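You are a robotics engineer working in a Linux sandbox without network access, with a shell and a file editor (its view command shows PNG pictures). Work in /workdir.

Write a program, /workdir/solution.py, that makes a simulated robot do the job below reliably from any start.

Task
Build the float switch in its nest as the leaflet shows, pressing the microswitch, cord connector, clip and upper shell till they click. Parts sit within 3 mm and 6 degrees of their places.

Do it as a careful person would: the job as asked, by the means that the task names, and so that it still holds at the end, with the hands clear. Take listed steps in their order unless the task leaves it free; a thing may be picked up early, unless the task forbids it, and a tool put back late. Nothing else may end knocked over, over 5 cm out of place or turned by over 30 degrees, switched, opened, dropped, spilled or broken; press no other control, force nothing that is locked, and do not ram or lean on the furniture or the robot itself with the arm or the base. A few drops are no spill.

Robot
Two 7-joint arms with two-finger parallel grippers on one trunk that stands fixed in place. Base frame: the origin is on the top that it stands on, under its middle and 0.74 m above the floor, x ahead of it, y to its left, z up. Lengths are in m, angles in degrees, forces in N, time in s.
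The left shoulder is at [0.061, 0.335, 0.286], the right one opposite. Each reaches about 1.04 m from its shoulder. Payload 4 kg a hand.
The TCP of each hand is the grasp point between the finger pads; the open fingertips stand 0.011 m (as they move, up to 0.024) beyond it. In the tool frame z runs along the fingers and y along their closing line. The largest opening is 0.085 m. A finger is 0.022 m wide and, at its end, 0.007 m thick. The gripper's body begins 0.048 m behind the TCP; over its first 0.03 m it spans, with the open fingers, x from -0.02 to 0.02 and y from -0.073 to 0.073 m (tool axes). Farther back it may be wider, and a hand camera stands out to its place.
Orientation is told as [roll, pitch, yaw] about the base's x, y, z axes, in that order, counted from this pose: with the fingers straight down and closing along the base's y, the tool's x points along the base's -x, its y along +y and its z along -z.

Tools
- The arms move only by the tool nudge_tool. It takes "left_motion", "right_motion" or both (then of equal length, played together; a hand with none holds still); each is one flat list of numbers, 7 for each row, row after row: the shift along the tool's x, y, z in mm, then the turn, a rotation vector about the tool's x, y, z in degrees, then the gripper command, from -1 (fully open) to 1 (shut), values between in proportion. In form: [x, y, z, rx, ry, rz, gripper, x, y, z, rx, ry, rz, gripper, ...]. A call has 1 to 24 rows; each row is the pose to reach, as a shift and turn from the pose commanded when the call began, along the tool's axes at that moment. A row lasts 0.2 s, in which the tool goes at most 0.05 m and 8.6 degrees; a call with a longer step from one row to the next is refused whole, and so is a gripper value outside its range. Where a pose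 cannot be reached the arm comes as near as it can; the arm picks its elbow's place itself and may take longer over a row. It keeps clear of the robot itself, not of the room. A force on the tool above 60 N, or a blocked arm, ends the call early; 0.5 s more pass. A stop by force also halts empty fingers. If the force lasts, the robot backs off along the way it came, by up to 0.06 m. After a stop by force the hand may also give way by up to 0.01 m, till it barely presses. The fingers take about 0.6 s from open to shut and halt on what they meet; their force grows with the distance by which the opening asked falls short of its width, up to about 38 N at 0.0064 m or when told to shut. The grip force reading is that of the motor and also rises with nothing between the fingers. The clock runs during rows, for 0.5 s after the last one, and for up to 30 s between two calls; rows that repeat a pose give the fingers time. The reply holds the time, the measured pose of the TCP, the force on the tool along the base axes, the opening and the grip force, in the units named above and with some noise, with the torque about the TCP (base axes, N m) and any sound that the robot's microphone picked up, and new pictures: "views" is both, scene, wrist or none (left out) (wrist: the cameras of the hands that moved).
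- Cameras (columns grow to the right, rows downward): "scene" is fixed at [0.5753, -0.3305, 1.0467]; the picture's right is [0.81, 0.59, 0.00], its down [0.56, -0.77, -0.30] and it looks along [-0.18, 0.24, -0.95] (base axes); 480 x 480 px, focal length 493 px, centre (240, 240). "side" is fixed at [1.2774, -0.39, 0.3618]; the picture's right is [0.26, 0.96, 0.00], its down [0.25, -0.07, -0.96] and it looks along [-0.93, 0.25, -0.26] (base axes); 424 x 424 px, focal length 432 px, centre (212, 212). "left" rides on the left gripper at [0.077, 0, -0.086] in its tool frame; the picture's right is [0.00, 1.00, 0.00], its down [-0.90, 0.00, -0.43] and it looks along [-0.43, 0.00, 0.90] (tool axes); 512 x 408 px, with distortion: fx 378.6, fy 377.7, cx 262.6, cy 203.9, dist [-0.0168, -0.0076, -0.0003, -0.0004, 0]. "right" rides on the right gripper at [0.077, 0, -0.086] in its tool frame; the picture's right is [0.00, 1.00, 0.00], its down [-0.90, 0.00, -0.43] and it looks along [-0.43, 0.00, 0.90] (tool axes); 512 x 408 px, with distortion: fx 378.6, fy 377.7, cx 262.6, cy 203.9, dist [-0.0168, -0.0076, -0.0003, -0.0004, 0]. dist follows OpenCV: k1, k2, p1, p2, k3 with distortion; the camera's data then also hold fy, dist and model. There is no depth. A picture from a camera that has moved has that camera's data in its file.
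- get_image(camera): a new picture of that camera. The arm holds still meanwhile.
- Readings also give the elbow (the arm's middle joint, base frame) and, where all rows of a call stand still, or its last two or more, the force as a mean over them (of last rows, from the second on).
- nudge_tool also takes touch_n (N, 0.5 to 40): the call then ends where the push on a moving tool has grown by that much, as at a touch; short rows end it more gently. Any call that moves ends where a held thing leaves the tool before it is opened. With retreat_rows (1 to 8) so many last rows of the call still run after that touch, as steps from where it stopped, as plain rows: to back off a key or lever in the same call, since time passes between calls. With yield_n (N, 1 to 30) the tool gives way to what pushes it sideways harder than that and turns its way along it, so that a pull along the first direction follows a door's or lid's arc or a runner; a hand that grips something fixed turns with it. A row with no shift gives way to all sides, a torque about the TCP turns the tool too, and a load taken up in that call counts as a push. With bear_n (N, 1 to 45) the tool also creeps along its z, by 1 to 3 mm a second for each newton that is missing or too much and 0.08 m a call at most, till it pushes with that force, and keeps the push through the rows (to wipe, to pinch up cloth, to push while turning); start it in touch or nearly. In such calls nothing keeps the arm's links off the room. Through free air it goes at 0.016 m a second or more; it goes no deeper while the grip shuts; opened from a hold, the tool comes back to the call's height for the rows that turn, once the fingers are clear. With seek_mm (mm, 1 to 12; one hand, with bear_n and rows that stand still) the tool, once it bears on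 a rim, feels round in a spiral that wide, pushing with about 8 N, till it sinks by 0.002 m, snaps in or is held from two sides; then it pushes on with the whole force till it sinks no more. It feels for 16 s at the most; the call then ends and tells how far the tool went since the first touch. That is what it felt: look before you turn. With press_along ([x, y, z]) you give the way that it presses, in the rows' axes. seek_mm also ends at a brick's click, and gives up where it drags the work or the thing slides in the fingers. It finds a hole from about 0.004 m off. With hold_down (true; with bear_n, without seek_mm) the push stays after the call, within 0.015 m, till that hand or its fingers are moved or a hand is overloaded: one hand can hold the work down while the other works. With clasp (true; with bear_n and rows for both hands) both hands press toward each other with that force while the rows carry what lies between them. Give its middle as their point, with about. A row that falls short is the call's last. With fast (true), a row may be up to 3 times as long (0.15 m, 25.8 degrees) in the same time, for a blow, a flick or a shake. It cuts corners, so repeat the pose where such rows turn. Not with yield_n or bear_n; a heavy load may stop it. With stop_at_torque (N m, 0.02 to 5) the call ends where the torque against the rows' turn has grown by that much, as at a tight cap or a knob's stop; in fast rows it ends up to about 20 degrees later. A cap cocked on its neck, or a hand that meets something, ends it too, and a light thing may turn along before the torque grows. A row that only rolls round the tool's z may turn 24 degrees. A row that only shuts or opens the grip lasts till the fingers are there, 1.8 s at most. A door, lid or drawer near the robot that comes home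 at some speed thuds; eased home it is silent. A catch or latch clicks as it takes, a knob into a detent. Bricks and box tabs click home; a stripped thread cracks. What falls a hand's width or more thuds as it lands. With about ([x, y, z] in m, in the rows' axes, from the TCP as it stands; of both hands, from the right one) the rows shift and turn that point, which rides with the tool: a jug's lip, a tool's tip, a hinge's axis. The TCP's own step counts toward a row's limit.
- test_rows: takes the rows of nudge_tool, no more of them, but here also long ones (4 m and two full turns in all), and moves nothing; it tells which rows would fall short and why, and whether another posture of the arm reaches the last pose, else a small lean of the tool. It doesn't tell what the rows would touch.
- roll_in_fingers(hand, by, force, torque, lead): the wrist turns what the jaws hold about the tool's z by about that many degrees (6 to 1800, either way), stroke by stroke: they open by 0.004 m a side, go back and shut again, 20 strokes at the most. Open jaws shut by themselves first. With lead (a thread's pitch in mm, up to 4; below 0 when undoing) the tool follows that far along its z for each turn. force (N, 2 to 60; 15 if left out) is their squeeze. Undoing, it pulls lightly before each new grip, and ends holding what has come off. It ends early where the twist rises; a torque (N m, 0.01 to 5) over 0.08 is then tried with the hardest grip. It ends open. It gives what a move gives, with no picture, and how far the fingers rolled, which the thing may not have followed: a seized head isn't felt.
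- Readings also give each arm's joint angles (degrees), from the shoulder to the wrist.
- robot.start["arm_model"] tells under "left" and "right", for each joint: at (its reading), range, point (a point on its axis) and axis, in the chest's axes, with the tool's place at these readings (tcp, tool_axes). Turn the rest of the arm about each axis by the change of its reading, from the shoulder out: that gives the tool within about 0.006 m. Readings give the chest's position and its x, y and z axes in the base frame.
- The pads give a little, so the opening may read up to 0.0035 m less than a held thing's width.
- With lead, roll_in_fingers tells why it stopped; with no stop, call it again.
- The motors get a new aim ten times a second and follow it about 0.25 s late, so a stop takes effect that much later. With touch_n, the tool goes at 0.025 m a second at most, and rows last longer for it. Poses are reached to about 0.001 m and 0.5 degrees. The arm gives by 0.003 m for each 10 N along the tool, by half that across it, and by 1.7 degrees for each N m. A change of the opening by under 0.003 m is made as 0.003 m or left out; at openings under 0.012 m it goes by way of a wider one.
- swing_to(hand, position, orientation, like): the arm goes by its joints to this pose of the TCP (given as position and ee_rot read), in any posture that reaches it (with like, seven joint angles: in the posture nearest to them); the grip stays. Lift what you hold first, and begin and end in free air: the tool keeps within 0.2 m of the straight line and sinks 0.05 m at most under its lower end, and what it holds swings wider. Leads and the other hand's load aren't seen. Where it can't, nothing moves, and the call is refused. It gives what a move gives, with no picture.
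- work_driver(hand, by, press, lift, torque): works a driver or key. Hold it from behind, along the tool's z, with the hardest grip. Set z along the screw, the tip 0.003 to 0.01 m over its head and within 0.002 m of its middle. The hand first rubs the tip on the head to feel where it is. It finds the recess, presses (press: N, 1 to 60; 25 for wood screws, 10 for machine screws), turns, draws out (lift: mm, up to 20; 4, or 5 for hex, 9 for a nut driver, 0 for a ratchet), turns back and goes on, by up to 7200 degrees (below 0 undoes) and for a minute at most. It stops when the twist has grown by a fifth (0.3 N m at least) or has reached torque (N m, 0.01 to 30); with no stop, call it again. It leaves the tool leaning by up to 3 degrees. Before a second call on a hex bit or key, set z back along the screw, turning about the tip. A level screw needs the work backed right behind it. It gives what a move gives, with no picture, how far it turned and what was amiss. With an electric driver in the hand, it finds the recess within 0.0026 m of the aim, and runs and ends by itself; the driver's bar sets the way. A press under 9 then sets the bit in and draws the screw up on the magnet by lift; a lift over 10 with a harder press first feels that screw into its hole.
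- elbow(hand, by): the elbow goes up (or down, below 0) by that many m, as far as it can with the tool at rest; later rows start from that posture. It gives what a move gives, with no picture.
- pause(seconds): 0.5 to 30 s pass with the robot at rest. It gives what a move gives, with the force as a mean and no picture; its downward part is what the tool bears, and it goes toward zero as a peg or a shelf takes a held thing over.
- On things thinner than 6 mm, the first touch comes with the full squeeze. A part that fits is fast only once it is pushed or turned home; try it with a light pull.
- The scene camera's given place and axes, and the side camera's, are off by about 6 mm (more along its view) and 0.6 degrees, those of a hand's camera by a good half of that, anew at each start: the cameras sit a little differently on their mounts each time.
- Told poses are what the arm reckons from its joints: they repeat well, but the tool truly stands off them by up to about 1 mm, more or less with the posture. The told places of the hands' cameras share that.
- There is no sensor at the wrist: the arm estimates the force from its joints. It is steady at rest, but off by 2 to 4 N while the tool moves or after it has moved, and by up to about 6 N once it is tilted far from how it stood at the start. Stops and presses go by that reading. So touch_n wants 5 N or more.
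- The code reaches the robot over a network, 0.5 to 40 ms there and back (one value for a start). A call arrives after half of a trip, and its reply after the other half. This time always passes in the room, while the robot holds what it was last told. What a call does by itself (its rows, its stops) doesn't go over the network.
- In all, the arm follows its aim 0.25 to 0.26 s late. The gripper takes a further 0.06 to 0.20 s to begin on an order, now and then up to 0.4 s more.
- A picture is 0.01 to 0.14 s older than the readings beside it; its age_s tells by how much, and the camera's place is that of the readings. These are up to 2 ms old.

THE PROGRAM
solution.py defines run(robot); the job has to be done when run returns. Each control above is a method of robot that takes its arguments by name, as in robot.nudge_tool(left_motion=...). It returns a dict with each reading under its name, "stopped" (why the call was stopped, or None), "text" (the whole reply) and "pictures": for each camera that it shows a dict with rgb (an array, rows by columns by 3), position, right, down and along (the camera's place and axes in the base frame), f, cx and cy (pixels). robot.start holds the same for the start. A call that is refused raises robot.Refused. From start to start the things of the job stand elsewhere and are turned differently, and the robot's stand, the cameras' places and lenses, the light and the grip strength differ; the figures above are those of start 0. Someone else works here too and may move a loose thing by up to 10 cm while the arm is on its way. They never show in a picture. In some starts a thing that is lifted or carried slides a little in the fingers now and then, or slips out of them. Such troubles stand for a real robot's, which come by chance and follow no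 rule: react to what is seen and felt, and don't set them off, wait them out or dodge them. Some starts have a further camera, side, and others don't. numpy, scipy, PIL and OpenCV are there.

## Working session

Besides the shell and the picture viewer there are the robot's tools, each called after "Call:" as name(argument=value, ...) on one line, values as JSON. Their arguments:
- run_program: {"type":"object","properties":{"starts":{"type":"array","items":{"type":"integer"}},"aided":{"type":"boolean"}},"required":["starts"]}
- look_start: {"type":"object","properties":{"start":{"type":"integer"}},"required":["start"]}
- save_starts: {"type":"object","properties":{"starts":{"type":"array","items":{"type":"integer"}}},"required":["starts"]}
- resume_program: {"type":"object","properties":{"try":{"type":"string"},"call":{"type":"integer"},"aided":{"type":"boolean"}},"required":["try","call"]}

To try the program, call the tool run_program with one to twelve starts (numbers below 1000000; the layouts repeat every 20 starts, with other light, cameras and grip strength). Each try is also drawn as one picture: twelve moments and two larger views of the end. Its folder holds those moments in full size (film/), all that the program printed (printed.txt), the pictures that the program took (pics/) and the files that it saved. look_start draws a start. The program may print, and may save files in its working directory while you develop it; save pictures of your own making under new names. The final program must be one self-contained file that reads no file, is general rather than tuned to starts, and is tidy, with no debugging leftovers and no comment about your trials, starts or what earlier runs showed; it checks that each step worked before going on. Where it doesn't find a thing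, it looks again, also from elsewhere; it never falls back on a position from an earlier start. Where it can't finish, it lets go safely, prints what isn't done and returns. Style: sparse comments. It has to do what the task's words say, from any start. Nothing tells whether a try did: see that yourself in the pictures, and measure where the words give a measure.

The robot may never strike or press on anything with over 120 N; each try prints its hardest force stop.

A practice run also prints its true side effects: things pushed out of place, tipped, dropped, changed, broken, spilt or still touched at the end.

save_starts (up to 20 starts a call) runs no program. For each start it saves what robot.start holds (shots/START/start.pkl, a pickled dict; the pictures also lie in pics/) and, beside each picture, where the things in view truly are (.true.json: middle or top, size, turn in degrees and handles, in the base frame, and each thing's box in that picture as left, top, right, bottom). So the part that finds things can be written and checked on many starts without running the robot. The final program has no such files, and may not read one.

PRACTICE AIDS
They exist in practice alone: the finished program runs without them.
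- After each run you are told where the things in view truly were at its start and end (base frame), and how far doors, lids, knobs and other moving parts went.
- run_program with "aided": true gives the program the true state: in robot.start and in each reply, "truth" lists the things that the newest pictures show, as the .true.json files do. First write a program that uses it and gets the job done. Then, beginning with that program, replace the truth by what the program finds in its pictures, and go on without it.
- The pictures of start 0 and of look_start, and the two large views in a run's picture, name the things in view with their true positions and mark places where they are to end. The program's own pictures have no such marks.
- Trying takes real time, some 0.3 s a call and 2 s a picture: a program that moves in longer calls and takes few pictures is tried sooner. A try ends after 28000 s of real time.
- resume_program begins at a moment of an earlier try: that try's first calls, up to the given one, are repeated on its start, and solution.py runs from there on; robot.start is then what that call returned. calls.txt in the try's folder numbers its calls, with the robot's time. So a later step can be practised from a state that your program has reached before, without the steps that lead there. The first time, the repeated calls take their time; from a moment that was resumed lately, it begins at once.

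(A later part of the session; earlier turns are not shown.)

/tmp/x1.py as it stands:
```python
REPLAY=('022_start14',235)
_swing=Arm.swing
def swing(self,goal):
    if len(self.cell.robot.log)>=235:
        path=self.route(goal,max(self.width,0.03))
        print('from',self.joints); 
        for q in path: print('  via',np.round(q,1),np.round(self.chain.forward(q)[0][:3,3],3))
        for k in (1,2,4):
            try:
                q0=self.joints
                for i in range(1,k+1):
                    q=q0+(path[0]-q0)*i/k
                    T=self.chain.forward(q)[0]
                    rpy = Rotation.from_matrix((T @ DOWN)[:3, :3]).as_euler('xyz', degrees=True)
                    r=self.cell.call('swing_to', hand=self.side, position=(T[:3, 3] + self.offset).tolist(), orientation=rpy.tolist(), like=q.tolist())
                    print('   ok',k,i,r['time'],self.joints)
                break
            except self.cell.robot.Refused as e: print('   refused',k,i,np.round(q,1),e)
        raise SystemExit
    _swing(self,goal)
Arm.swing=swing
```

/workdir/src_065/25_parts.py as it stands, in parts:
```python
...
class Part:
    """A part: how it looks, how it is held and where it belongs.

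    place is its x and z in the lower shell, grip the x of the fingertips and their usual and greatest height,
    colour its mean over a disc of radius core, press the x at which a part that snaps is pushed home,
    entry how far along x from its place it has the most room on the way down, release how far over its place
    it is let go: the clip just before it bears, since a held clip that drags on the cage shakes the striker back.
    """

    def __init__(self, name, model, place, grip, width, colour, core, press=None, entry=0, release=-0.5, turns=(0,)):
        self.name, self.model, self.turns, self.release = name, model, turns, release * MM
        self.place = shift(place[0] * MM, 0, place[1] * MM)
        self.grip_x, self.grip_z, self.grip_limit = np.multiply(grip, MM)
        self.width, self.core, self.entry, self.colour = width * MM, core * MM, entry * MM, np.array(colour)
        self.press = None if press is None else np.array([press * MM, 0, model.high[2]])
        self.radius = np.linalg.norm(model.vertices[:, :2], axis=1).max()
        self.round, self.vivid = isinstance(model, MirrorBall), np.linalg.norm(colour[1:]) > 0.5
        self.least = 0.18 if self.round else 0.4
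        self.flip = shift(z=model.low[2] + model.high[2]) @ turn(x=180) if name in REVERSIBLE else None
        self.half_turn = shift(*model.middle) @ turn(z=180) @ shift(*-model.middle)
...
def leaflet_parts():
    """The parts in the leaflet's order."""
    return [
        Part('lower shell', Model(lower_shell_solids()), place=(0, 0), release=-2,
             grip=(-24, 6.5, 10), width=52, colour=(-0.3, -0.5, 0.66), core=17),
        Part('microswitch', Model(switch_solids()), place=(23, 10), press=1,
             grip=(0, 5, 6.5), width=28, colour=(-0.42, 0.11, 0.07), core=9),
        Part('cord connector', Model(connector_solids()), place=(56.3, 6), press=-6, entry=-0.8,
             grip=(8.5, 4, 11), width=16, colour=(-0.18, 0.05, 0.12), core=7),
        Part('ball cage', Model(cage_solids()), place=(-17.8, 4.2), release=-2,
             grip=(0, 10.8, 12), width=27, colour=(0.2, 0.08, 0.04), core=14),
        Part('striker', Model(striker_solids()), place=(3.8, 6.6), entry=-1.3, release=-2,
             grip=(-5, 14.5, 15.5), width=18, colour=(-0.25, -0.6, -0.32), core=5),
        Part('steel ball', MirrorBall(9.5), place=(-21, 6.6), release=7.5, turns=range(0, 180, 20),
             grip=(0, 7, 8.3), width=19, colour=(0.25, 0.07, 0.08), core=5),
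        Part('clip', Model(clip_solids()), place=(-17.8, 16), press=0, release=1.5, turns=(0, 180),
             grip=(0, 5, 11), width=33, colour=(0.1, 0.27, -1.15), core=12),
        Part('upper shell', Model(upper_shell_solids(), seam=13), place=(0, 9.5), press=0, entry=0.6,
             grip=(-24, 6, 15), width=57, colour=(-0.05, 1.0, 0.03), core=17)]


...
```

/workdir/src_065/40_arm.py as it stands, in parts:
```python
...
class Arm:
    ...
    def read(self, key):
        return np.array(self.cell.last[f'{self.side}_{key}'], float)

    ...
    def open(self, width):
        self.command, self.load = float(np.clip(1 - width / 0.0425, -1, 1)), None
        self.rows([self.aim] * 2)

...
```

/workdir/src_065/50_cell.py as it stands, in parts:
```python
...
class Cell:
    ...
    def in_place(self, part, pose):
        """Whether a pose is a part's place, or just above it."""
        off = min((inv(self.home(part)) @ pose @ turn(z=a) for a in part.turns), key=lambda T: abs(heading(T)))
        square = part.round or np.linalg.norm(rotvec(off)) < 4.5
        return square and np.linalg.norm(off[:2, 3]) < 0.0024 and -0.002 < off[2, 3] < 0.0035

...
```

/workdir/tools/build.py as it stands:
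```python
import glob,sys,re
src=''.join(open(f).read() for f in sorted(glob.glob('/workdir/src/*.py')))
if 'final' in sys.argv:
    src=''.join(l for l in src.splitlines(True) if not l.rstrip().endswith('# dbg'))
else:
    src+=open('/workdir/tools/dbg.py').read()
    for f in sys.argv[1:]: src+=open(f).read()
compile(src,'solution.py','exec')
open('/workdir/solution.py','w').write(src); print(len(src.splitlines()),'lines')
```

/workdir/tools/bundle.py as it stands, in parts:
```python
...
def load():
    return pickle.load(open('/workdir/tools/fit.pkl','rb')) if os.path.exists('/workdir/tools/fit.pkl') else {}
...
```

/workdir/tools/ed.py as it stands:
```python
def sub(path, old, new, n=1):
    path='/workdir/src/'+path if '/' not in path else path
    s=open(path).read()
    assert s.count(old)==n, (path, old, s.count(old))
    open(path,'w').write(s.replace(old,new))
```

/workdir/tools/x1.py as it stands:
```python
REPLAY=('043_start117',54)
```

```bash
cd /workdir; for r in 046 056 064 070; do for d in runs/${r}_*; do echo -n "$(basename $d) "; grep "^built striker" $d/notes.txt | tail -1 | cut -c15-60 | tr '\n' ' '; sed -n '/===== striker/,/===== steel/p' $d/notes.txt | grep -c "^SLID" | tr '\n' ' ';  sed -n '/===== striker/,/===== steel/p' $d/notes.txt | grep "^down" | tail -1 | cut -c1-45; done; done; cat src/30_view.py
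```

```text
046_start126 (0.1 -0.3 0.2 | 0.6 0.4 -0.4) 0.714  0 down (0.0 -0.1 -0.4 | 0.0 -0.0 0.0) [-0.1  1.
046_start127 (0.1 0.3 0.7 | -0.4 -0.3 -0.3) 0.763  0 down (0.2 0.4 -0.3 | -0.2 -0.3 0.1) [-1.5  0.
046_start128 (0.1 0.3 0.7 | -0.1 -0.4 -0.1) 0.714  0 down (-0.1 0.1 0.2 | 0.0 -0.2 -0.2) [-0.1  0.
046_start129 (0.4 -0.1 0.8 | -0.7 -1.0 -0.7) 0.701  0 down (0.3 0.0 1.1 | -0.2 0.1 -0.2) [-2.4  1. 
046_start130 (0.1 0.1 0.6 | -0.5 -0.9 0.1) 0.715  0 down (-0.0 0.2 0.4 | 0.1 0.2 0.0) [-1.  -1.7 
046_start131 (0.2 -0.3 0.2 | -0.7 0.4 -0.2) 0.753  0 down (0.3 -0.1 -0.3 | -0.0 0.2 0.0) [-1.9  1.
046_start132 (0.4 0.2 0.8 | -0.2 -1.4 -0.0) 0.627  1 down (-0.4 0.4 0.4 | 0.1 0.2 0.1) [-0.3 -0.7 
046_start133 (-0.2 -0.3 0.7 | 0.2 -1.0 0.1) 0.766  0 down (-0.1 -0.3 -0.1 | 0.1 0.1 0.0) [ 0.1 -1.
046_start134 (0.2 -0.1 0.5 | 0.3 0.3 -0.3) 0.791  1 down (-0.5 -0.2 -1.5 | -0.1 -0.0 0.1) [-2.5  
046_start135 (0.4 -0.5 0.6 | -0.1 -0.4 0.5) 0.703  0 down (0.2 -0.4 -0.1 | 0.0 -0.2 -0.1) [-1.4  1
046_start137 (-0.0 -0.2 0.8 | 0.2 -0.5 0.1) 0.818  0 down (0.2 -0.2 -0.2 | 0.0 -0.2 0.1) [-1.9  0.
046_start138 (0.0 0.3 0.7 | -0.1 -0.4 -0.5) 0.762  0 down (0.0 0.4 0.3 | -0.0 0.1 0.1) [0.1 0.3 0.
056_start139 (-0.0 0.3 0.6 | -0.2 0.5 -0.1) 0.773  0 down (0.3 0.7 0.2 | 0.1 0.1 0.0) [ 0.1 -0.1  
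056_start140 (0.1 -0.5 0.3 | -0.9 0.2 -0.7) 0.734  0 down (0.5 -0.3 0.7 | -0.1 0.0 -0.1) [ 0.2 -1.
056_start141 (0.1 -0.7 0.7 | -0.7 0.5 -0.0) 0.8  0 down (0.2 -0.6 0.3 | -0.1 0.0 0.0) [-1.2  1.3
056_start142 (0.2 -0.2 0.4 | -0.4 0.5 -0.7) 0.666  0 down (0.1 0.1 -0.2 | 0.1 -0.2 0.3) [-1.7  1.8
056_start143 (0.4 0.0 0.6 | -0.2 -0.6 -0.0) 0.798  0 down (0.3 0.2 1.2 | 0.0 -0.1 -0.1) [-1.5  0.3
056_start144 (0.2 -0.0 0.7 | -0.5 -0.8 -1.0) 0.703  0 down (-0.1 -0.1 0.1 | 0.0 0.1 -0.2) [-2.5 -0.
056_start145 (0.2 -0.5 0.5 | -0.2 0.2 -0.4) 0.768  0 down (0.6 -0.1 0.3 | 0.0 0.0 0.2) [-2.2 -0.6 
056_start146 (0.1 -0.1 0.3 | -0.1 0.2 -0.3) 0.772  0 down (0.3 0.1 -0.0 | -0.0 0.2 -0.2) [-1.4  1.
056_start147 (-0.4 0.1 0.6 | 0.1 0.0 -0.3) 0.687  0 down (0.0 0.1 -0.1 | -0.1 -0.1 -0.1) [-0.1  1
056_start148 (0.2 0.2 0.6 | -0.3 -0.0 -0.2) 0.747  0 down (0.3 0.2 -0.2 | -0.0 -0.1 -0.0) [-1.5 -0
056_start149 (0.2 0.0 0.9 | -0.0 -0.5 -0.3) 0.753  0 down (-0.0 -0.1 1.1 | -0.2 -0.0 -0.0) [ 0.6 -
056_start150 (0.3 0.1 0.7 | -0.4 -0.1 -1.1) 0.808  0 down (0.5 0.5 0.6 | 0.1 -0.2 -0.2) [-2.8 -1.1
064_start157 (0.3 0.3 0.7 | 0.8 -0.6 0.4) 0.746  1 down (0.5 -0.3 -0.0 | -0.0 0.2 0.1) [-0.5  1.
064_start161 (0.4 0.0 0.4 | 0.5 -0.4 0.6) 0.606  0 down (-0.1 -0.4 -0.2 | -0.1 0.0 0.2) [-0.3 -0
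064_start162 (0.2 0.0 0.4 | -0.3 0.5 -0.5) 0.728  0 down (0.2 0.1 -0.3 | 0.1 -0.0 0.0) [-1.6  0. 
064_start163 (0.2 -0.4 0.3 | -0.3 -0.2 -0.4) 0.767  0 down (0.3 -0.4 -0.3 | -0.1 -0.1 -0.2) [-0.4  
064_start164 (0.5 0.1 0.6 | -0.4 -0.8 -0.3) 0.599  1 down (0.2 0.1 0.6 | -0.1 -0.1 -0.1) [-1.1 -1.
064_start165 (0.3 -0.5 0.7 | -0.2 0.5 -0.4) 0.789  0 down (0.2 -0.1 0.5 | 0.1 -0.0 -0.2) [-1.  -0.
064_start166 (0.2 -0.2 0.3 | -0.1 0.1 -0.2) 0.671  0 down (-0.1 0.3 -0.2 | 0.1 0.2 0.0) [0.3 0.3 5
064_start167 (0.3 0.2 0.9 | -0.3 -0.8 -0.1) 0.69  2 down (-0.0 0.3 1.6 | -0.0 0.1 0.1) [0.2 0.4 1
064_start168 (-0.2 -0.2 0.8 | -0.4 -0.3 -0.6) 0.729  0 down (0.1 0.3 -0.2 | 0.0 0.0 -0.1) [-1.1  0.4
064_start169 (0.2 0.1 0.5 | -0.6 0.1 -0.5) 0.658  0 down (0.5 0.6 -0.1 | -0.1 0.0 -0.0) [-1.1  0.
064_start170 (-0.3 -0.5 0.5 | -0.1 -0.3 -0.8) 0.647  0 down (0.1 -0.3 -0.3 | -0.0 -0.2 -0.2) [-5.4 -
064_start171 (0.4 -0.1 0.0 | -0.1 0.2 -0.5) 0.697  0 down (0.6 0.0 -0.4 | 0.1 0.0 -0.2) [-0.7  0.8
070_start172 (-0.2 0.3 0.3 | -0.1 0.4 -0.6) 0.668  1 down (0.1 0.4 -1.7 | 0.1 0.0 -0.1) [0.  1.2 2
070_start173 (0.2 0.0 0.8 | 1.5 -0.8 1.1) 0.761  1 down (-0.2 -0.6 1.3 | -0.1 0.7 -0.1) [-0.9 -0
070_start174 (0.3 0.0 0.8 | -0.2 -0.7 -0.2) 0.657  1 down (0.0 0.3 0.1 | -0.1 0.3 0.0) [-2.7  0.  
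070_start175 (0.1 -0.2 0.5 | -0.7 -0.4 -0.7) 0.696  0 down (0.3 -0.2 -0.1 | 0.1 -0.2 -0.1) [1.4 3.5
070_start176 (-0.0 -0.3 0.6 | 0.0 -0.7 0.0) 0.8  0 down (0.3 -0.3 -0.1 | -0.1 0.0 -0.3) [-1.1 -0
070_start177 (0.5 -0.3 0.5 | -0.2 -0.4 -0.1) 0.773  0 down (0.4 -0.2 -0.1 | -0.0 -0.2 0.2) [-1.1  0
070_start178 (0.5 0.1 0.3 | 0.2 -1.2 1.2) 0.589  2 down (-0.2 -0.5 1.3 | -0.2 0.1 0.1) [ 0.3 -0.
070_start179 (0.2 -0.5 0.5 | -0.0 0.2 -0.1) 0.86  0 down (0.1 -0.4 -0.4 | -0.0 0.0 -0.2) [-0.5  0
070_start180 (-0.4 0.2 0.3 | -0.1 -0.4 -0.2) 0.749  0 down (-0.3 0.4 -0.2 | -0.1 -0.1 0.2) [-1.5 -0
070_start181 (0.2 -0.4 -0.1 | -0.1 0.1 0.1) 0.578  0 down (0.3 -0.0 0.5 | -0.0 0.0 0.1) [-1.   0.9
070_start182 (0.1 -0.2 0.2 | 0.8 0.3 -0.6) 0.658  0 down (-0.2 -0.4 0.4 | -0.1 0.1 -0.1) [-0.3 -1
070_start183 (-0.1 -0.3 0.1 | 0.6 0.0 -0.6) 0.653  0 down (0.0 -0.5 -0.1 | 0.1 0.0 0.0) [-1.7  1. 
# ---------------------------------------------------------------- pictures

FLAT = (4, 4, 0.5, 0.1, 0.1, 8)
CHANCE = 0.2


def log_colour(rgb):
    r, g, b = np.moveaxis(np.log(rgb + 8), -1, 0)
    return np.stack([(r + g + b) / 3, r - g, b - g], axis=-1).astype(np.float32)


def bench_colour(colours):
    """The bench is the greenest large surface in a picture."""
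    if len(colours) < 50:
        return np.zeros(3, np.float32)
    grey = colours[:, 1] + colours[:, 2]
    bench = np.median(colours[grey <= np.percentile(grey, 50)], axis=0)
    off = np.linalg.norm(colours[:, 1:] - bench[1:], axis=1)
    return np.median(colours[off <= max(0.05, off.min())], axis=0)


def told_pose(picture):
    axes = np.array([picture['right'], picture['down'], picture['along']], float).T
    return frame(Rotation.from_matrix(axes).as_matrix(), picture['position'])


class View:
    """A picture with its camera; a hand camera's pose follows its arm's calibration."""

    def __init__(self, picture, arm=None):
        self.told = shift(z=arm.lift) @ told_pose(picture) @ arm.stray if arm else told_pose(picture)
        self.arm, self.body = arm, None
        self.f = np.array([picture['f'], picture.get('fy', picture['f'])], float)
        self.c = np.array([picture['cx'], picture['cy']], float) - (0 if arm else 0.5)
        self.dist = np.array(picture.get('dist', np.zeros(5)), float)
        self.rgb = np.asarray(picture['rgb'])[..., :3].astype(np.float32)
        self.size = np.array(self.rgb.shape[1::-1])
        light = self.rgb.mean(2)
        r, g, b = self.rgb.transpose(2, 0, 1) / (light + 25)
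        tint = cv2.GaussianBlur(np.dstack([r - g, (r + g) / 2 - b]), (0, 0), 0.9)
        shade = cv2.GaussianBlur(2 * np.sqrt((light + 25) / 130), (0, 0), 0.6)
        self.features = np.dstack([shade, 1.3 * tint[..., 0], 0.9 * tint[..., 1]])
        self.tool = self.told @ inv(CAMERA)
        self.fingers = finger_model(arm.width).faces(self.tool) if arm else np.zeros((0, 3, 3))

    @property
    def pose(self):
        return self.told @ self.arm.mount if self.arm else self.told

    def oriented(self):
        """Saturated contrast across eight directions, spread by a pixel or two."""
        gx, gy = (cv2.Sobel(self.features, cv2.CV_32F, *d) / 8 for d in ((1, 0), (0, 1)))
        c = np.array([np.linalg.norm(gx * math.cos(a) + gy * math.sin(a), axis=2) for a in np.arange(8) * np.pi / 8])
        c = np.maximum(c - 0.5 * np.roll(c, 4, axis=0), 0)
        return np.array([cv2.GaussianBlur(cv2.dilate(m, np.ones((3, 3))), (0, 0), 0.8) for m in c / (c + 0.04)])

    def pixels(self, cam):
        x, y = (cam[..., :2] / np.maximum(cam[..., 2:], 0.01)).T
        k1, k2, p1, p2, k3 = self.dist
        r2 = np.minimum(x * x + y * y, 1.5)
        s = 1 + r2 * (k1 + r2 * (k2 + r2 * k3))
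        bent = np.array([x * s + 2 * p1 * x * y + p2 * (r2 + 2 * x * x),
                         y * s + 2 * p2 * x * y + p1 * (r2 + 2 * y * y)])
        return bent.T * self.f + self.c

    def project(self, pts):
        return self.pixels(apply(inv(self.pose), pts))

    def ground(self, uv, z=0.0):
        """Where the rays through pixels meet a level plane."""
        K = np.array([[self.f[0], 0, self.c[0]], [0, self.f[1], self.c[1]], [0, 0, 1]])
        xy = cv2.undistortPoints(np.array(uv, float).reshape(-1, 1, 2), K, self.dist)[:, 0]
        T = self.pose
        rays = np.c_[xy, np.ones(len(xy))] @ T[:3, :3].T
        return (T[:3, 3] + rays * ((z - T[2, 3]) / np.minimum(rays[:, 2:], -0.01))).reshape(*np.shape(uv)[:-1], 3)

    def inside(self, uv, margin=0):
        return np.all((uv >= margin) & (uv <= self.size - 1 - margin), axis=-1)

    def covered(self, spheres=(), faces=()):
        """A mask of the pixels behind the fingers, some spheres and some triangles."""
        mask = np.zeros(self.size[::-1], np.uint8)
        for *centre, radius in spheres:
            x, y, z = apply(inv(self.pose), centre)
            if z > radius and math.hypot(x, y) < 1.2 * z:
                u, v = self.project([centre])[0]
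                cv2.circle(mask, (int(u), int(v)), int(self.f[0] * radius * math.hypot(x, y, z) / z ** 2), 1, -1)
        triangles = np.vstack([self.fingers, *faces])
        cam = apply(inv(self.pose), triangles.reshape(-1, 3))
        uv = np.clip(self.pixels(cam), -3000, 3000).reshape(-1, 3, 2)
        for corners in uv[(cam[:, 2].reshape(-1, 3) > 0.01).all(1)]:
            cv2.fillConvexPoly(mask, np.round(corners).astype(np.int32), 1)
        return cv2.dilate(mask, np.ones((3, 3))).astype(np.float32)

    def sample(self, image, uv):
        flat = uv.reshape(-1, uv.shape[-2], 2).astype(np.float32)
        out = cv2.remap(image, flat[..., 0], flat[..., 1], cv2.INTER_LINEAR, borderMode=cv2.BORDER_REPLICATE)
        return out.reshape(uv.shape[:-1] + image.shape[2:])


class Edges:
    """A model's visible edge points in one view, with the picture's contrast across each."""
    STEP = 0.5

    def __init__(self, view, model, T, reach, others=(), spacing=3.5):
        self.view, self.reach = view, reach
        eye = view.pose[:3, 3]
        local_eye = apply(inv(T), eye)
        self.scale = np.linalg.norm(local_eye - model.middle) / view.f[0]
        local, along = model.outline(local_eye, spacing * self.scale)
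        pts = apply(T, local)
        uv = view.project(pts)
        tangent = unit(view.project(apply(T, local + 1e-4 * along)) - uv)
        normal = tangent[:, ::-1] * [1, -1]
        keep = view.inside(uv, 4) & ~hidden(eye, pts, model.faces(T))
        cover = np.vstack([view.fingers, *others])
        if len(cover) and keep.any():
            across = normal @ view.pose[:3, :2].T * 2.5 * self.scale
            lifted = pts + unit(eye - pts) * 0.001
            keep &= ~(hidden(eye, lifted + across, cover) | hidden(eye, lifted - across, cover))
        self.local, self.uv, self.normal, tangent = local[keep], uv[keep], normal[keep], tangent[keep]
        self.offsets = np.arange(-reach - 1, reach + 1.01, self.STEP)
        self.contrast = np.zeros((len(self.uv), len(self.offsets)))
        if reach and len(self.uv):
            spots = self.uv[:, None] + self.offsets[None, :, None] * self.normal[:, None]
            profile = np.mean([view.sample(view.features, spots + k * tangent[:, None])
                               for k in (-1.5, -0.5, 0.5, 1.5)], axis=0)
            self.contrast[:, 1:-1] = np.linalg.norm(profile[:, 2:] - profile[:, :-2], axis=2)

    def cells(self):
        """The direction, row and column of each point in the view's oriented contrast."""
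        u, v = np.round(self.uv).astype(int).T
        return np.round(np.arctan2(self.normal[:, 1], self.normal[:, 0]) * 8 / np.pi).astype(int) % 8, v, u

    def moved(self, T):
        """How far each point lies along its normal at another pose, in pixels."""
        return ((self.view.project(apply(T, self.local)) - self.uv) * self.normal).sum(1)

    def match(self, spread):
        """The offset of the likeliest contrast peak for each point, and its weight."""
        c = self.contrast
        peak = np.zeros(c.shape, bool)
        peak[:, 2:-2] = (c[:, 2:-2] >= c[:, 1:-3]) & (c[:, 2:-2] > c[:, 3:-1])
        merit = peak * c / (c + 0.1) * np.exp(-0.5 * (self.offsets / spread) ** 2)
        k = np.clip(merit.argmax(1), 1, c.shape[1] - 2)
        i = np.arange(len(c))
        a, b, e = c[i, k - 1], c[i, k], c[i, k + 1]
        fine = np.clip(0.5 * (a - e) / np.minimum(a - 2 * b + e, -1e-6), -0.5, 0.5)
        return self.offsets[k] + fine * self.STEP, (merit[i, k] > 0) * b ** 2 / (b ** 2 + 0.04 ** 2)


def fit(views, model, T, sigma, anchor=None, others=(), spreads=(3, 2, 1.3, 1, 0.8)):
    """The pose near T that lays a model's edges on the pictures' edges, and the share of them found.

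    sigma is how far T may be off (mm and degrees) along and about the anchor's axes.
    """
    anchor = T if anchor is None else anchor
    scale = np.r_[np.multiply(sigma[:3], MM), np.radians(sigma[3:])]
    x, found = np.zeros(6), [0.0]

    def at(x):
        return anchor @ twist(x * scale) @ inv(anchor) @ T

    for spread in spreads:
        H, b, found = np.eye(6), -x, []
        for view in views:
            edges = Edges(view, model, at(x), int(2 * spread + 2), others)
            if len(edges.uv) > 5:
                d, w = edges.match(spread)
                found += list(w * np.exp(-0.5 * (d / 0.7) ** 2))
                w = w / (1 + (d / (0.6 * spread)) ** 2) ** 2
                J = np.array([edges.moved(at(x + 0.01 * u)) for u in np.eye(6)]) / 0.01
                H, b = H + (J * w) @ J.T, b + J @ (w * d)
        x = x + np.linalg.solve(H, b)
    return at(x), float(np.sum(found) / max(len(found), 25))


def matches(view, model, poses, reach, others=(), level=True):
    """Slides each pose over the picture by up to reach (m), level or square to the view; its best score and place."""
    eye = view.pose[:3, 3]
    r = int(np.clip(reach * view.f[0] / np.linalg.norm(eye - poses[0][:3, 3]), 2, 70))
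    windows = np.lib.stride_tricks.sliding_window_view(
        np.pad(view.oriented, ((0, 0), (r, r), (r, r))), (2 * r + 1, 2 * r + 1), axis=(1, 2))
    for T in poses:
        edges = Edges(view, model, T, 0, others, spacing=3 + np.ptp(model.vertices) / 0.04)
        if len(edges.uv) < 8:
            yield -math.inf, T
            continue
        score = (windows[edges.cells()].sum(0) - CHANCE * len(edges.uv)) / math.sqrt(len(edges.uv))
        best = np.array(np.unravel_index(score.argmax(), score.shape))[::-1] - r
        middle = apply(T, model.middle)
        if level:
            by = view.ground(view.project(middle[None]) + best, middle[2])[0] - middle
        else:
            by = view.pose[:3, :2] @ (best / view.f) * ((middle - eye) @ view.pose[:3, 2])
        yield float(score.max()), shift(*by) @ T


def ranked(hits):
    return sorted(hits, key=lambda hit: -hit[0])


def refine(view, model, T, reach, sigma, others=(), yaws=(0,)):
    """Short searches about a pose, each followed by a fit with sigma along the base's axes; the best of them."""
    hits = matches(view, model, [shift(*T[:3, 3]) @ turn(z=a) @ frame(T[:3, :3]) for a in yaws], reach, others)
    return best_of(fit([view], model, T, sigma, shift(*T[:3, 3]), others) for _, T in hits)


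def best_of(results):
    return max(results, key=lambda result: result[1])


def backward(view, part, T, share, others=()):
    """Whether a picture shows a part rather the other way round than in a pose that has some share of its edges."""
    _, turned = fit([view], part.model, T @ part.half_turn, (1.5,) * 6, others=others)
    return len(part.turns) == 1 and turned > share + 0.04


def sift(view, part, bench, known):
    """The view with only the edges that lie near a part's colour and belong to no known model."""
    colour = part.round | (part.mismatch(log_colour(cv2.GaussianBlur(view.rgb, (0, 0), 1)) - bench) < 25)
    taken = np.zeros(view.oriented.shape, bool)
    for model, T in known:
        taken[Edges(view, model, T, 0, spacing=1).cells()] = True
    sifted = copy.copy(view)
    sifted.oriented = (view.oriented * ndimage.maximum_filter(colour, 7)
                       * ~ndimage.maximum_filter(taken, (3, 5, 5), mode='wrap'))
    return sifted


def stereo(views, model, poses, reach):
    """Each pose moved to where two views agree on it, with its score."""
    eyes = np.array([view.pose[:3, 3] for view in views])
    for (first, A), (second, B) in zip(*(matches(view, model, poses, reach, level=False) for view in views)):
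        rays = unit([apply(A, model.middle), apply(B, model.middle)] - eyes)
        a, b = eyes + np.linalg.lstsq(rays.T * [1, -1], eyes[1] - eyes[0], rcond=None)[0][:, None] * rays
        miss = max(0, np.linalg.norm(a - b) / MM - 2)
        yield first + second - miss / 2, shift(*(a + b) / 2 - apply(A, model.middle)) @ A


def tumble(views, part, middle):
    """Poses of a part with its middle near a point, turned anyhow, that two views agree on; the best first."""
    model, rng = part.model, np.random.default_rng(0)
    turns = [T[:3, :3] for T in part.lies()] + list(Rotation.random(1500 * part.small, rng).as_matrix())
    hits = ranked(stereo(views, model, [frame(R, middle - R @ model.middle) for R in turns], 0.016))
    for spread in np.radians([] if part.round else [9, 6, 3]):
        parents = part.distinct(hits, 12, 15)
        poses = [T @ shift(*model.middle) @ twist(np.r_[0, 0, 0, rng.normal(0, spread, 3)]) @ shift(*-model.middle)
                 for T in parents for _ in range(25)]
        hits = ranked(stereo(views, model, parents + poses, 0.005))
    return part.distinct(hits, 6, 15)


def settle(views, part, T, others):
    """Fits a part that may lie anyhow."""
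    sigma = (2, 2, 2) + (0.01 if part.round else 5,) * 3
    return fit(views, part.model, T, sigma, shift(*apply(T, part.model.middle)), others)


def agreement(views, model, T, others):
    """How much some views speak for a pose, and the share of its edges that they show; each may be a little off."""
    counts = [len(Edges(view, model, T, 0, others).uv) for view in views]
    shares = [fit([view], model, T, (1, 1, 0.2, 0.1, 0.1, 0.1), shift(*T[:3, 3]), others)[1] for view in views]
    return np.subtract(shares, CHANCE / 2) @ np.sqrt(counts), np.mean(shares)


def surface_colour(view, model, T, others):
    """The mean colour of a picture where a model would show."""
    faces, eye = model.faces(T), view.pose[:3, 3]
    pts = np.einsum('kc,fcx->kfx', 0.2 + 0.4 * np.eye(3), faces).reshape(-1, 3)
    areas = np.tile(np.cross(faces[:, 1] - faces[:, 0], faces[:, 2] - faces[:, 0]), (3, 1))
    uv = view.project(pts)
    seen = view.inside(uv) & ~hidden(eye, pts, np.vstack([view.fingers, *others]))
    weights = np.maximum((areas * (eye - pts)).sum(1), 0) * seen
    return weights @ log_colour(view.sample(view.rgb, uv)) / (weights.sum() + 1e-15)


def print_shows(view, T):
    """Above zero if the top of a microswitch in some pose shows its white print, below if it is plain."""
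    if unit(view.pose[:3, 3] - T[:3, 3]) @ T[:3, 2] < 0.25:
        return 0
    patches = (np.array(list(itertools.product(range(-6, -1), ys, [10.3]))) * MM
               for ys in (range(-4, 5), (-10, -9, -8, 8, 9, 10)))
    middle, sides = (view.sample(view.rgb, view.project(apply(T, patch))).mean() for patch in patches)
    return math.log((middle + 8) / (sides + 8)) - 0.12
```

```bash
cd /workdir; cat tools/ed.py; python3 - <<'E'
exec(open('tools/ed.py').read())
sub('25_parts.py',"""    it is let go: the clip just before it bears, since a held clip that drags on the cage shakes the striker back.
    \"\"\"

    def __init__(self, name, model, place, grip, width, colour, core, press=None, entry=0, release=-0.5, turns=(0,)):
        self.name, self.model, self.turns, self.release = name, model, turns, release * MM
""","""    it is let go and slack how far off it may sit. The striker is left 1.3 mm short of the cage's end wall,
    which would kick it back at any jolt, and so has less slack.
    \"\"\"

    def __init__(self, name, model, place, grip, width, colour, core, press=None, entry=0, release=-0.5, slack=2.4,
                 turns=(0,)):
        self.name, self.model, self.turns, self.release, self.slack = name, model, turns, release * MM, slack * MM
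""")
sub('25_parts.py',"place=(3.8, 6.6), entry=-1.3, release=-2,","place=(2.5, 6.6), entry=-1.3, release=-2, slack=1.4,")
sub('50_cell.py',"np.linalg.norm(off[:2, 3]) < 0.0024","np.linalg.norm(off[:2, 3]) < part.slack")
E
echo "REPLAY=('070_start183',153)" > tools/x1.py; python3 tools/build.py tools/x1.py
```

```text
def sub(path, old, new, n=1):
    path='/workdir/src/'+path if '/' not in path else path
    s=open(path).read()
    assert s.count(old)==n, (path, old, s.count(old))
    open(path,'w').write(s.replace(old,new))
1996 lines
```

```bash
cd /workdir; echo "REPLAY=('070_start183',151)" > tools/x1.py; python3 tools/build.py tools/x1.py
```

```text
1996 lines
```

Call:
resume_program(try="070_start183", call=151, aided=true)

```text
start 183: the program ran to its end; ended at 396 s after 100 calls; force stops 0; side effects: none; picture: runs/077_start183/film.png
truly, at the start (base frame, m): lower shell middle [0.366, -0.175, 0.009], turned -130.0 degrees; ball cage middle [0.321, -0.013, 0.008], turned -74.0 degrees; striker middle [0.319, 0.103, 0.01], turned -34.0 degrees; steel ball middle [0.739, 0.13, 0.01], turned -36.0 degrees; microswitch middle [0.38, -0.06, 0.005], turned 35.0 degrees; cord connector middle [0.524, -0.183, 0.008], turned 55.0 degrees; cage clip middle [0.537, 0.112, 0.008], turned 80.0 degrees; upper shell middle [0.639, 0.064, 0.014], turned 91.0 degrees; leaflet middle [0.592, 0.299, 0.133], turned -4.0 degrees
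truly, at the end (base frame, m): lower shell middle [0.502, -0.05, 0.017], turned 0.0 degrees; ball cage middle [0.485, -0.05, 0.02], turned 0.0 degrees; striker middle [0.507, -0.05, 0.025], turned 2.0 degrees; steel ball middle [0.483, -0.049, 0.024], turned -29.0 degrees; microswitch middle [0.524, -0.05, 0.023], turned 0.0 degrees; cord connector middle [0.56, -0.05, 0.022], turned 1.0 degrees; cage clip middle [0.485, -0.05, 0.032], turned 0.0 degrees; upper shell middle [0.502, -0.05, 0.032], turned 0.0 degrees
The float switch is built.
END sim time 395.8 calls 251 real 156
```

```bash
cd /workdir; sed -n '/>>>>> LIVE/,$p' runs/077_start183/notes.txt | grep -E "=====|^down|^built|push|touch" | cut -c1-170; sed -n '190,215p' runs/077_start183/calls.txt | tr '\n' ';'; python3 - <<'E'
import pickle,numpy as np
s,log=pickle.load(open('/workdir/runs/077_start183/log.pkl','rb'))
last=None
for i,(k,a,o) in enumerate(log):
    t={t['name']:t for t in o.get('truth') or []}
    if t and i>150:
        row=' '.join('%s %d/%d'%(n[-5:],round(t[n]['centre'][0]*1000),round(t[n]['centre'][1]*1000)) for n in ('lower shell','ball cage','striker','steel ball','cage clip','upper shell') if n in t)
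        if row!=last: print(i+1,k,row)
        last=row
E
```

```text
down (-0.4 -0.4 0.1 | 0.1 -0.1 -0.2) [-1.5  1.3  3.8] proud 0.116
built striker (-0.2 -0.2 0.3 | 0.6 0.2 -0.4) 0.646 TRUE c(2.3 -1.2 16.8) yaw -1 tilt 0 z [0.015, 0.035]
===== steel ball 262.2 161
down (0.2 0.0 7.3 | -0.0 0.1 0.3) [-1.9 -2.1  1.3] proud 7.27
built steel ball (0.0 -0.0 0.3 | -0.9 0.0 0.2) 0.6 TRUE c(-21.7 -1.1 17.0) yaw -37 tilt 0 z [0.015, 0.034]
===== clip 288.3 182
down (-0.2 -0.0 1.3 | 0.1 0.1 0.3) [-0.2 -1.3  1.7] proud 1.337
built clip (0.2 -0.0 1.5 | -0.0 -0.9 -0.2) 0.587 TRUE c(-18.6 -1.3 25.4) yaw -0 tilt 0 z [0.025, 0.041]
press touch (-0.3 -0.3 -0.3 | 0.0 -0.3 0.0) [-2.1 -0.4  2.3]
push 0.01 [-1.8 -0.3 15.1] (-0.7 -0.1 0.2 | -0.4 0.3 0.0)
push 0.013 [-1.5 -0.3 19. ] (-0.6 -0.3 0.7 | -0.6 0.4 -0.0)
push 0.016 [ 0.3 -1.1 20.9] (-0.9 -0.6 1.4 | -0.7 0.6 0.0)
===== upper shell 334.3 213
down (0.5 -0.3 0.6 | -0.1 -0.0 -0.1) [-1.8  1.3  4.8] proud 0.695
built upper shell (0.2 -0.3 1.1 | -0.5 -1.3 0.1) 0.86 TRUE c(-0.3 -0.3 26.3) yaw -0 tilt 0 z [0.019, 0.048]
press touch (-0.1 0.2 -1.3 | 0.2 0.1 0.1) [-0.4  0.   1.2]
push 0.01 [ 2.1 -0.2 15.9] (0.3 -0.2 -0.9 | 0.4 -0.5 -0.0)
push 0.013 [ 1.  -0.2 20.4] (0.5 -0.3 -0.6 | 0.5 -0.5 0.0)
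push 0.016 [ 1.9  0.3 23.7] (0.8 -0.1 -0.5 | 0.7 -0.7 -0.0)
push 0.019 [ 1.6  0.4 28. ] (1.3 0.3 -0.3 | 0.8 -0.8 -0.0)
push 0.022 [ 1.5  0.6 31. ] (1.7 0.3 -0.0 | 0.9 -1.0 0.0)
push 0.025 [ 2.2  0.4 34.3] (1.0 0.2 0.5 | 1.0 -1.1 0.0)
190 302.2 s nudge_tool;191 303.3 s nudge_tool;192 303.3 s get_image;193 304.8 s nudge_tool;194 304.8 s get_image;195 309.3 s swing_to;196 309.3 s get_image;197 311.9 s nudge_tool;198 312.0 s get_image;199 313.7 s nudge_tool;200 316.8 s nudge_tool;201 316.9 s get_image;202 318.5 s nudge_tool;203 319.6 s nudge_tool;204 319.6 s get_image;205 321.3 s nudge_tool;206 322.8 s nudge_tool;207 326.1 s nudge_tool;208 327.6 s nudge_tool;209 328.8 s nudge_tool;210 329.9 s nudge_tool;211 331.7 s nudge_tool;212 332.8 s nudge_tool;213 334.3 s nudge_tool;214 336.1 s swing_to;215 336.2 s get_image;152 swing_to shell 502/-51  cage 485/-51 riker 506/-50  ball 739/130  clip 537/112 shell 639/64
154 nudge_tool shell 502/-51  cage 485/-51 riker 505/-50  ball 739/130  clip 537/112 shell 639/64
156 nudge_tool shell 502/-51  cage 485/-51 riker 504/-50  ball 739/130  clip 537/112 shell 639/64
157 nudge_tool shell 502/-51  cage 485/-51 riker 506/-51  ball 739/130  clip 537/112 shell 639/64
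171 nudge_tool shell 502/-51  cage 485/-51 riker 506/-51  ball 738/130  clip 537/112 shell 639/64
173 swing_to shell 502/-51  cage 485/-51 riker 506/-51  ball 483/-51  clip 537/112 shell 639/64
175 nudge_tool shell 502/-51  cage 485/-51 riker 506/-51  ball 482/-50  clip 537/112 shell 639/64
180 nudge_tool shell 502/-51  cage 485/-51 riker 506/-51  ball 482/-51  clip 537/112 shell 639/64
193 nudge_tool shell 502/-51  cage 485/-51 riker 506/-51  ball 482/-51  clip 538/112 shell 639/64
195 swing_to shell 502/-51  cage 485/-51 riker 506/-51  ball 482/-51  clip 485/-51 shell 639/64
197 nudge_tool shell 502/-51  cage 485/-51 riker 506/-51  ball 482/-51  clip 485/-50 shell 639/64
199 nudge_tool shell 502/-51  cage 485/-51 riker 506/-51  ball 482/-51  clip 485/-51 shell 639/64
200 nudge_tool shell 502/-51  cage 485/-51 riker 506/-51  ball 482/-51  clip 485/-50 shell 639/64
202 nudge_tool shell 502/-51  cage 485/-51 riker 506/-51  ball 482/-51  clip 485/-51 shell 639/64
207 nudge_tool shell 502/-51  cage 485/-50 riker 506/-51  ball 482/-51  clip 484/-50 shell 639/64
208 nudge_tool shell 502/-51  cage 485/-51 riker 506/-51  ball 482/-51  clip 484/-51 shell 639/64
209 nudge_tool shell 502/-51  cage 484/-51 riker 506/-51  ball 482/-51  clip 484/-51 shell 639/64
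210 nudge_tool shell 502/-51  cage 484/-51 riker 505/-51  ball 482/-51  clip 484/-51 shell 639/64
211 nudge_tool shell 502/-50  cage 484/-50 riker 505/-51  ball 482/-51  clip 484/-50 shell 639/64
222 nudge_tool shell 502/-50  cage 484/-50 riker 505/-51  ball 482/-51  clip 484/-50 shell 638/64
226 swing_to shell 502/-50  cage 484/-50 riker 505/-51  ball 482/-51  clip 484/-50 shell 502/-50
230 nudge_tool shell 502/-50  cage 484/-50 riker 505/-51  ball 482/-51  clip 484/-50 shell 503/-50
232 nudge_tool shell 502/-50  cage 484/-50 riker 505/-51  ball 482/-51  clip 484/-50 shell 503/-51
233 nudge_tool shell 503/-50  cage 486/-50 riker 508/-49  ball 484/-49  clip 486/-50 shell 503/-50
234 nudge_tool shell 503/-50  cage 486/-50 riker 508/-50  ball 484/-49  clip 486/-50 shell 503/-50
236 nudge_tool shell 503/-50  cage 486/-50 riker 508/-50  ball 484/-50  clip 486/-50 shell 503/-50
241 nudge_tool shell 503/-50  cage 486/-50 riker 508/-50  ball 484/-50  clip 486/-50 shell 502/-50
242 nudge_tool shell 503/-50  cage 486/-50 riker 508/-50  ball 484/-50  clip 486/-50 shell 502/-51
243 nudge_tool shell 502/-50  cage 486/-50 riker 507/-50  ball 484/-50  clip 486/-50 shell 502/-51
244 nudge_tool shell 502/-50  cage 485/-50 riker 507/-50  ball 483/-50  clip 485/-50 shell 502/-51
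246 nudge_tool shell 502/-50  cage 485/-50 riker 507/-50  ball 483/-50  clip 485/-50 shell 501/-51
247 nudge_tool shell 502/-50  cage 485/-50 riker 507/-50  ball 483/-50  clip 485/-50 shell 502/-50
248 nudge_tool shell 502/-50  cage 485/-50 riker 507/-50  ball 483/-49  clip 485/-50 shell 502/-50
```

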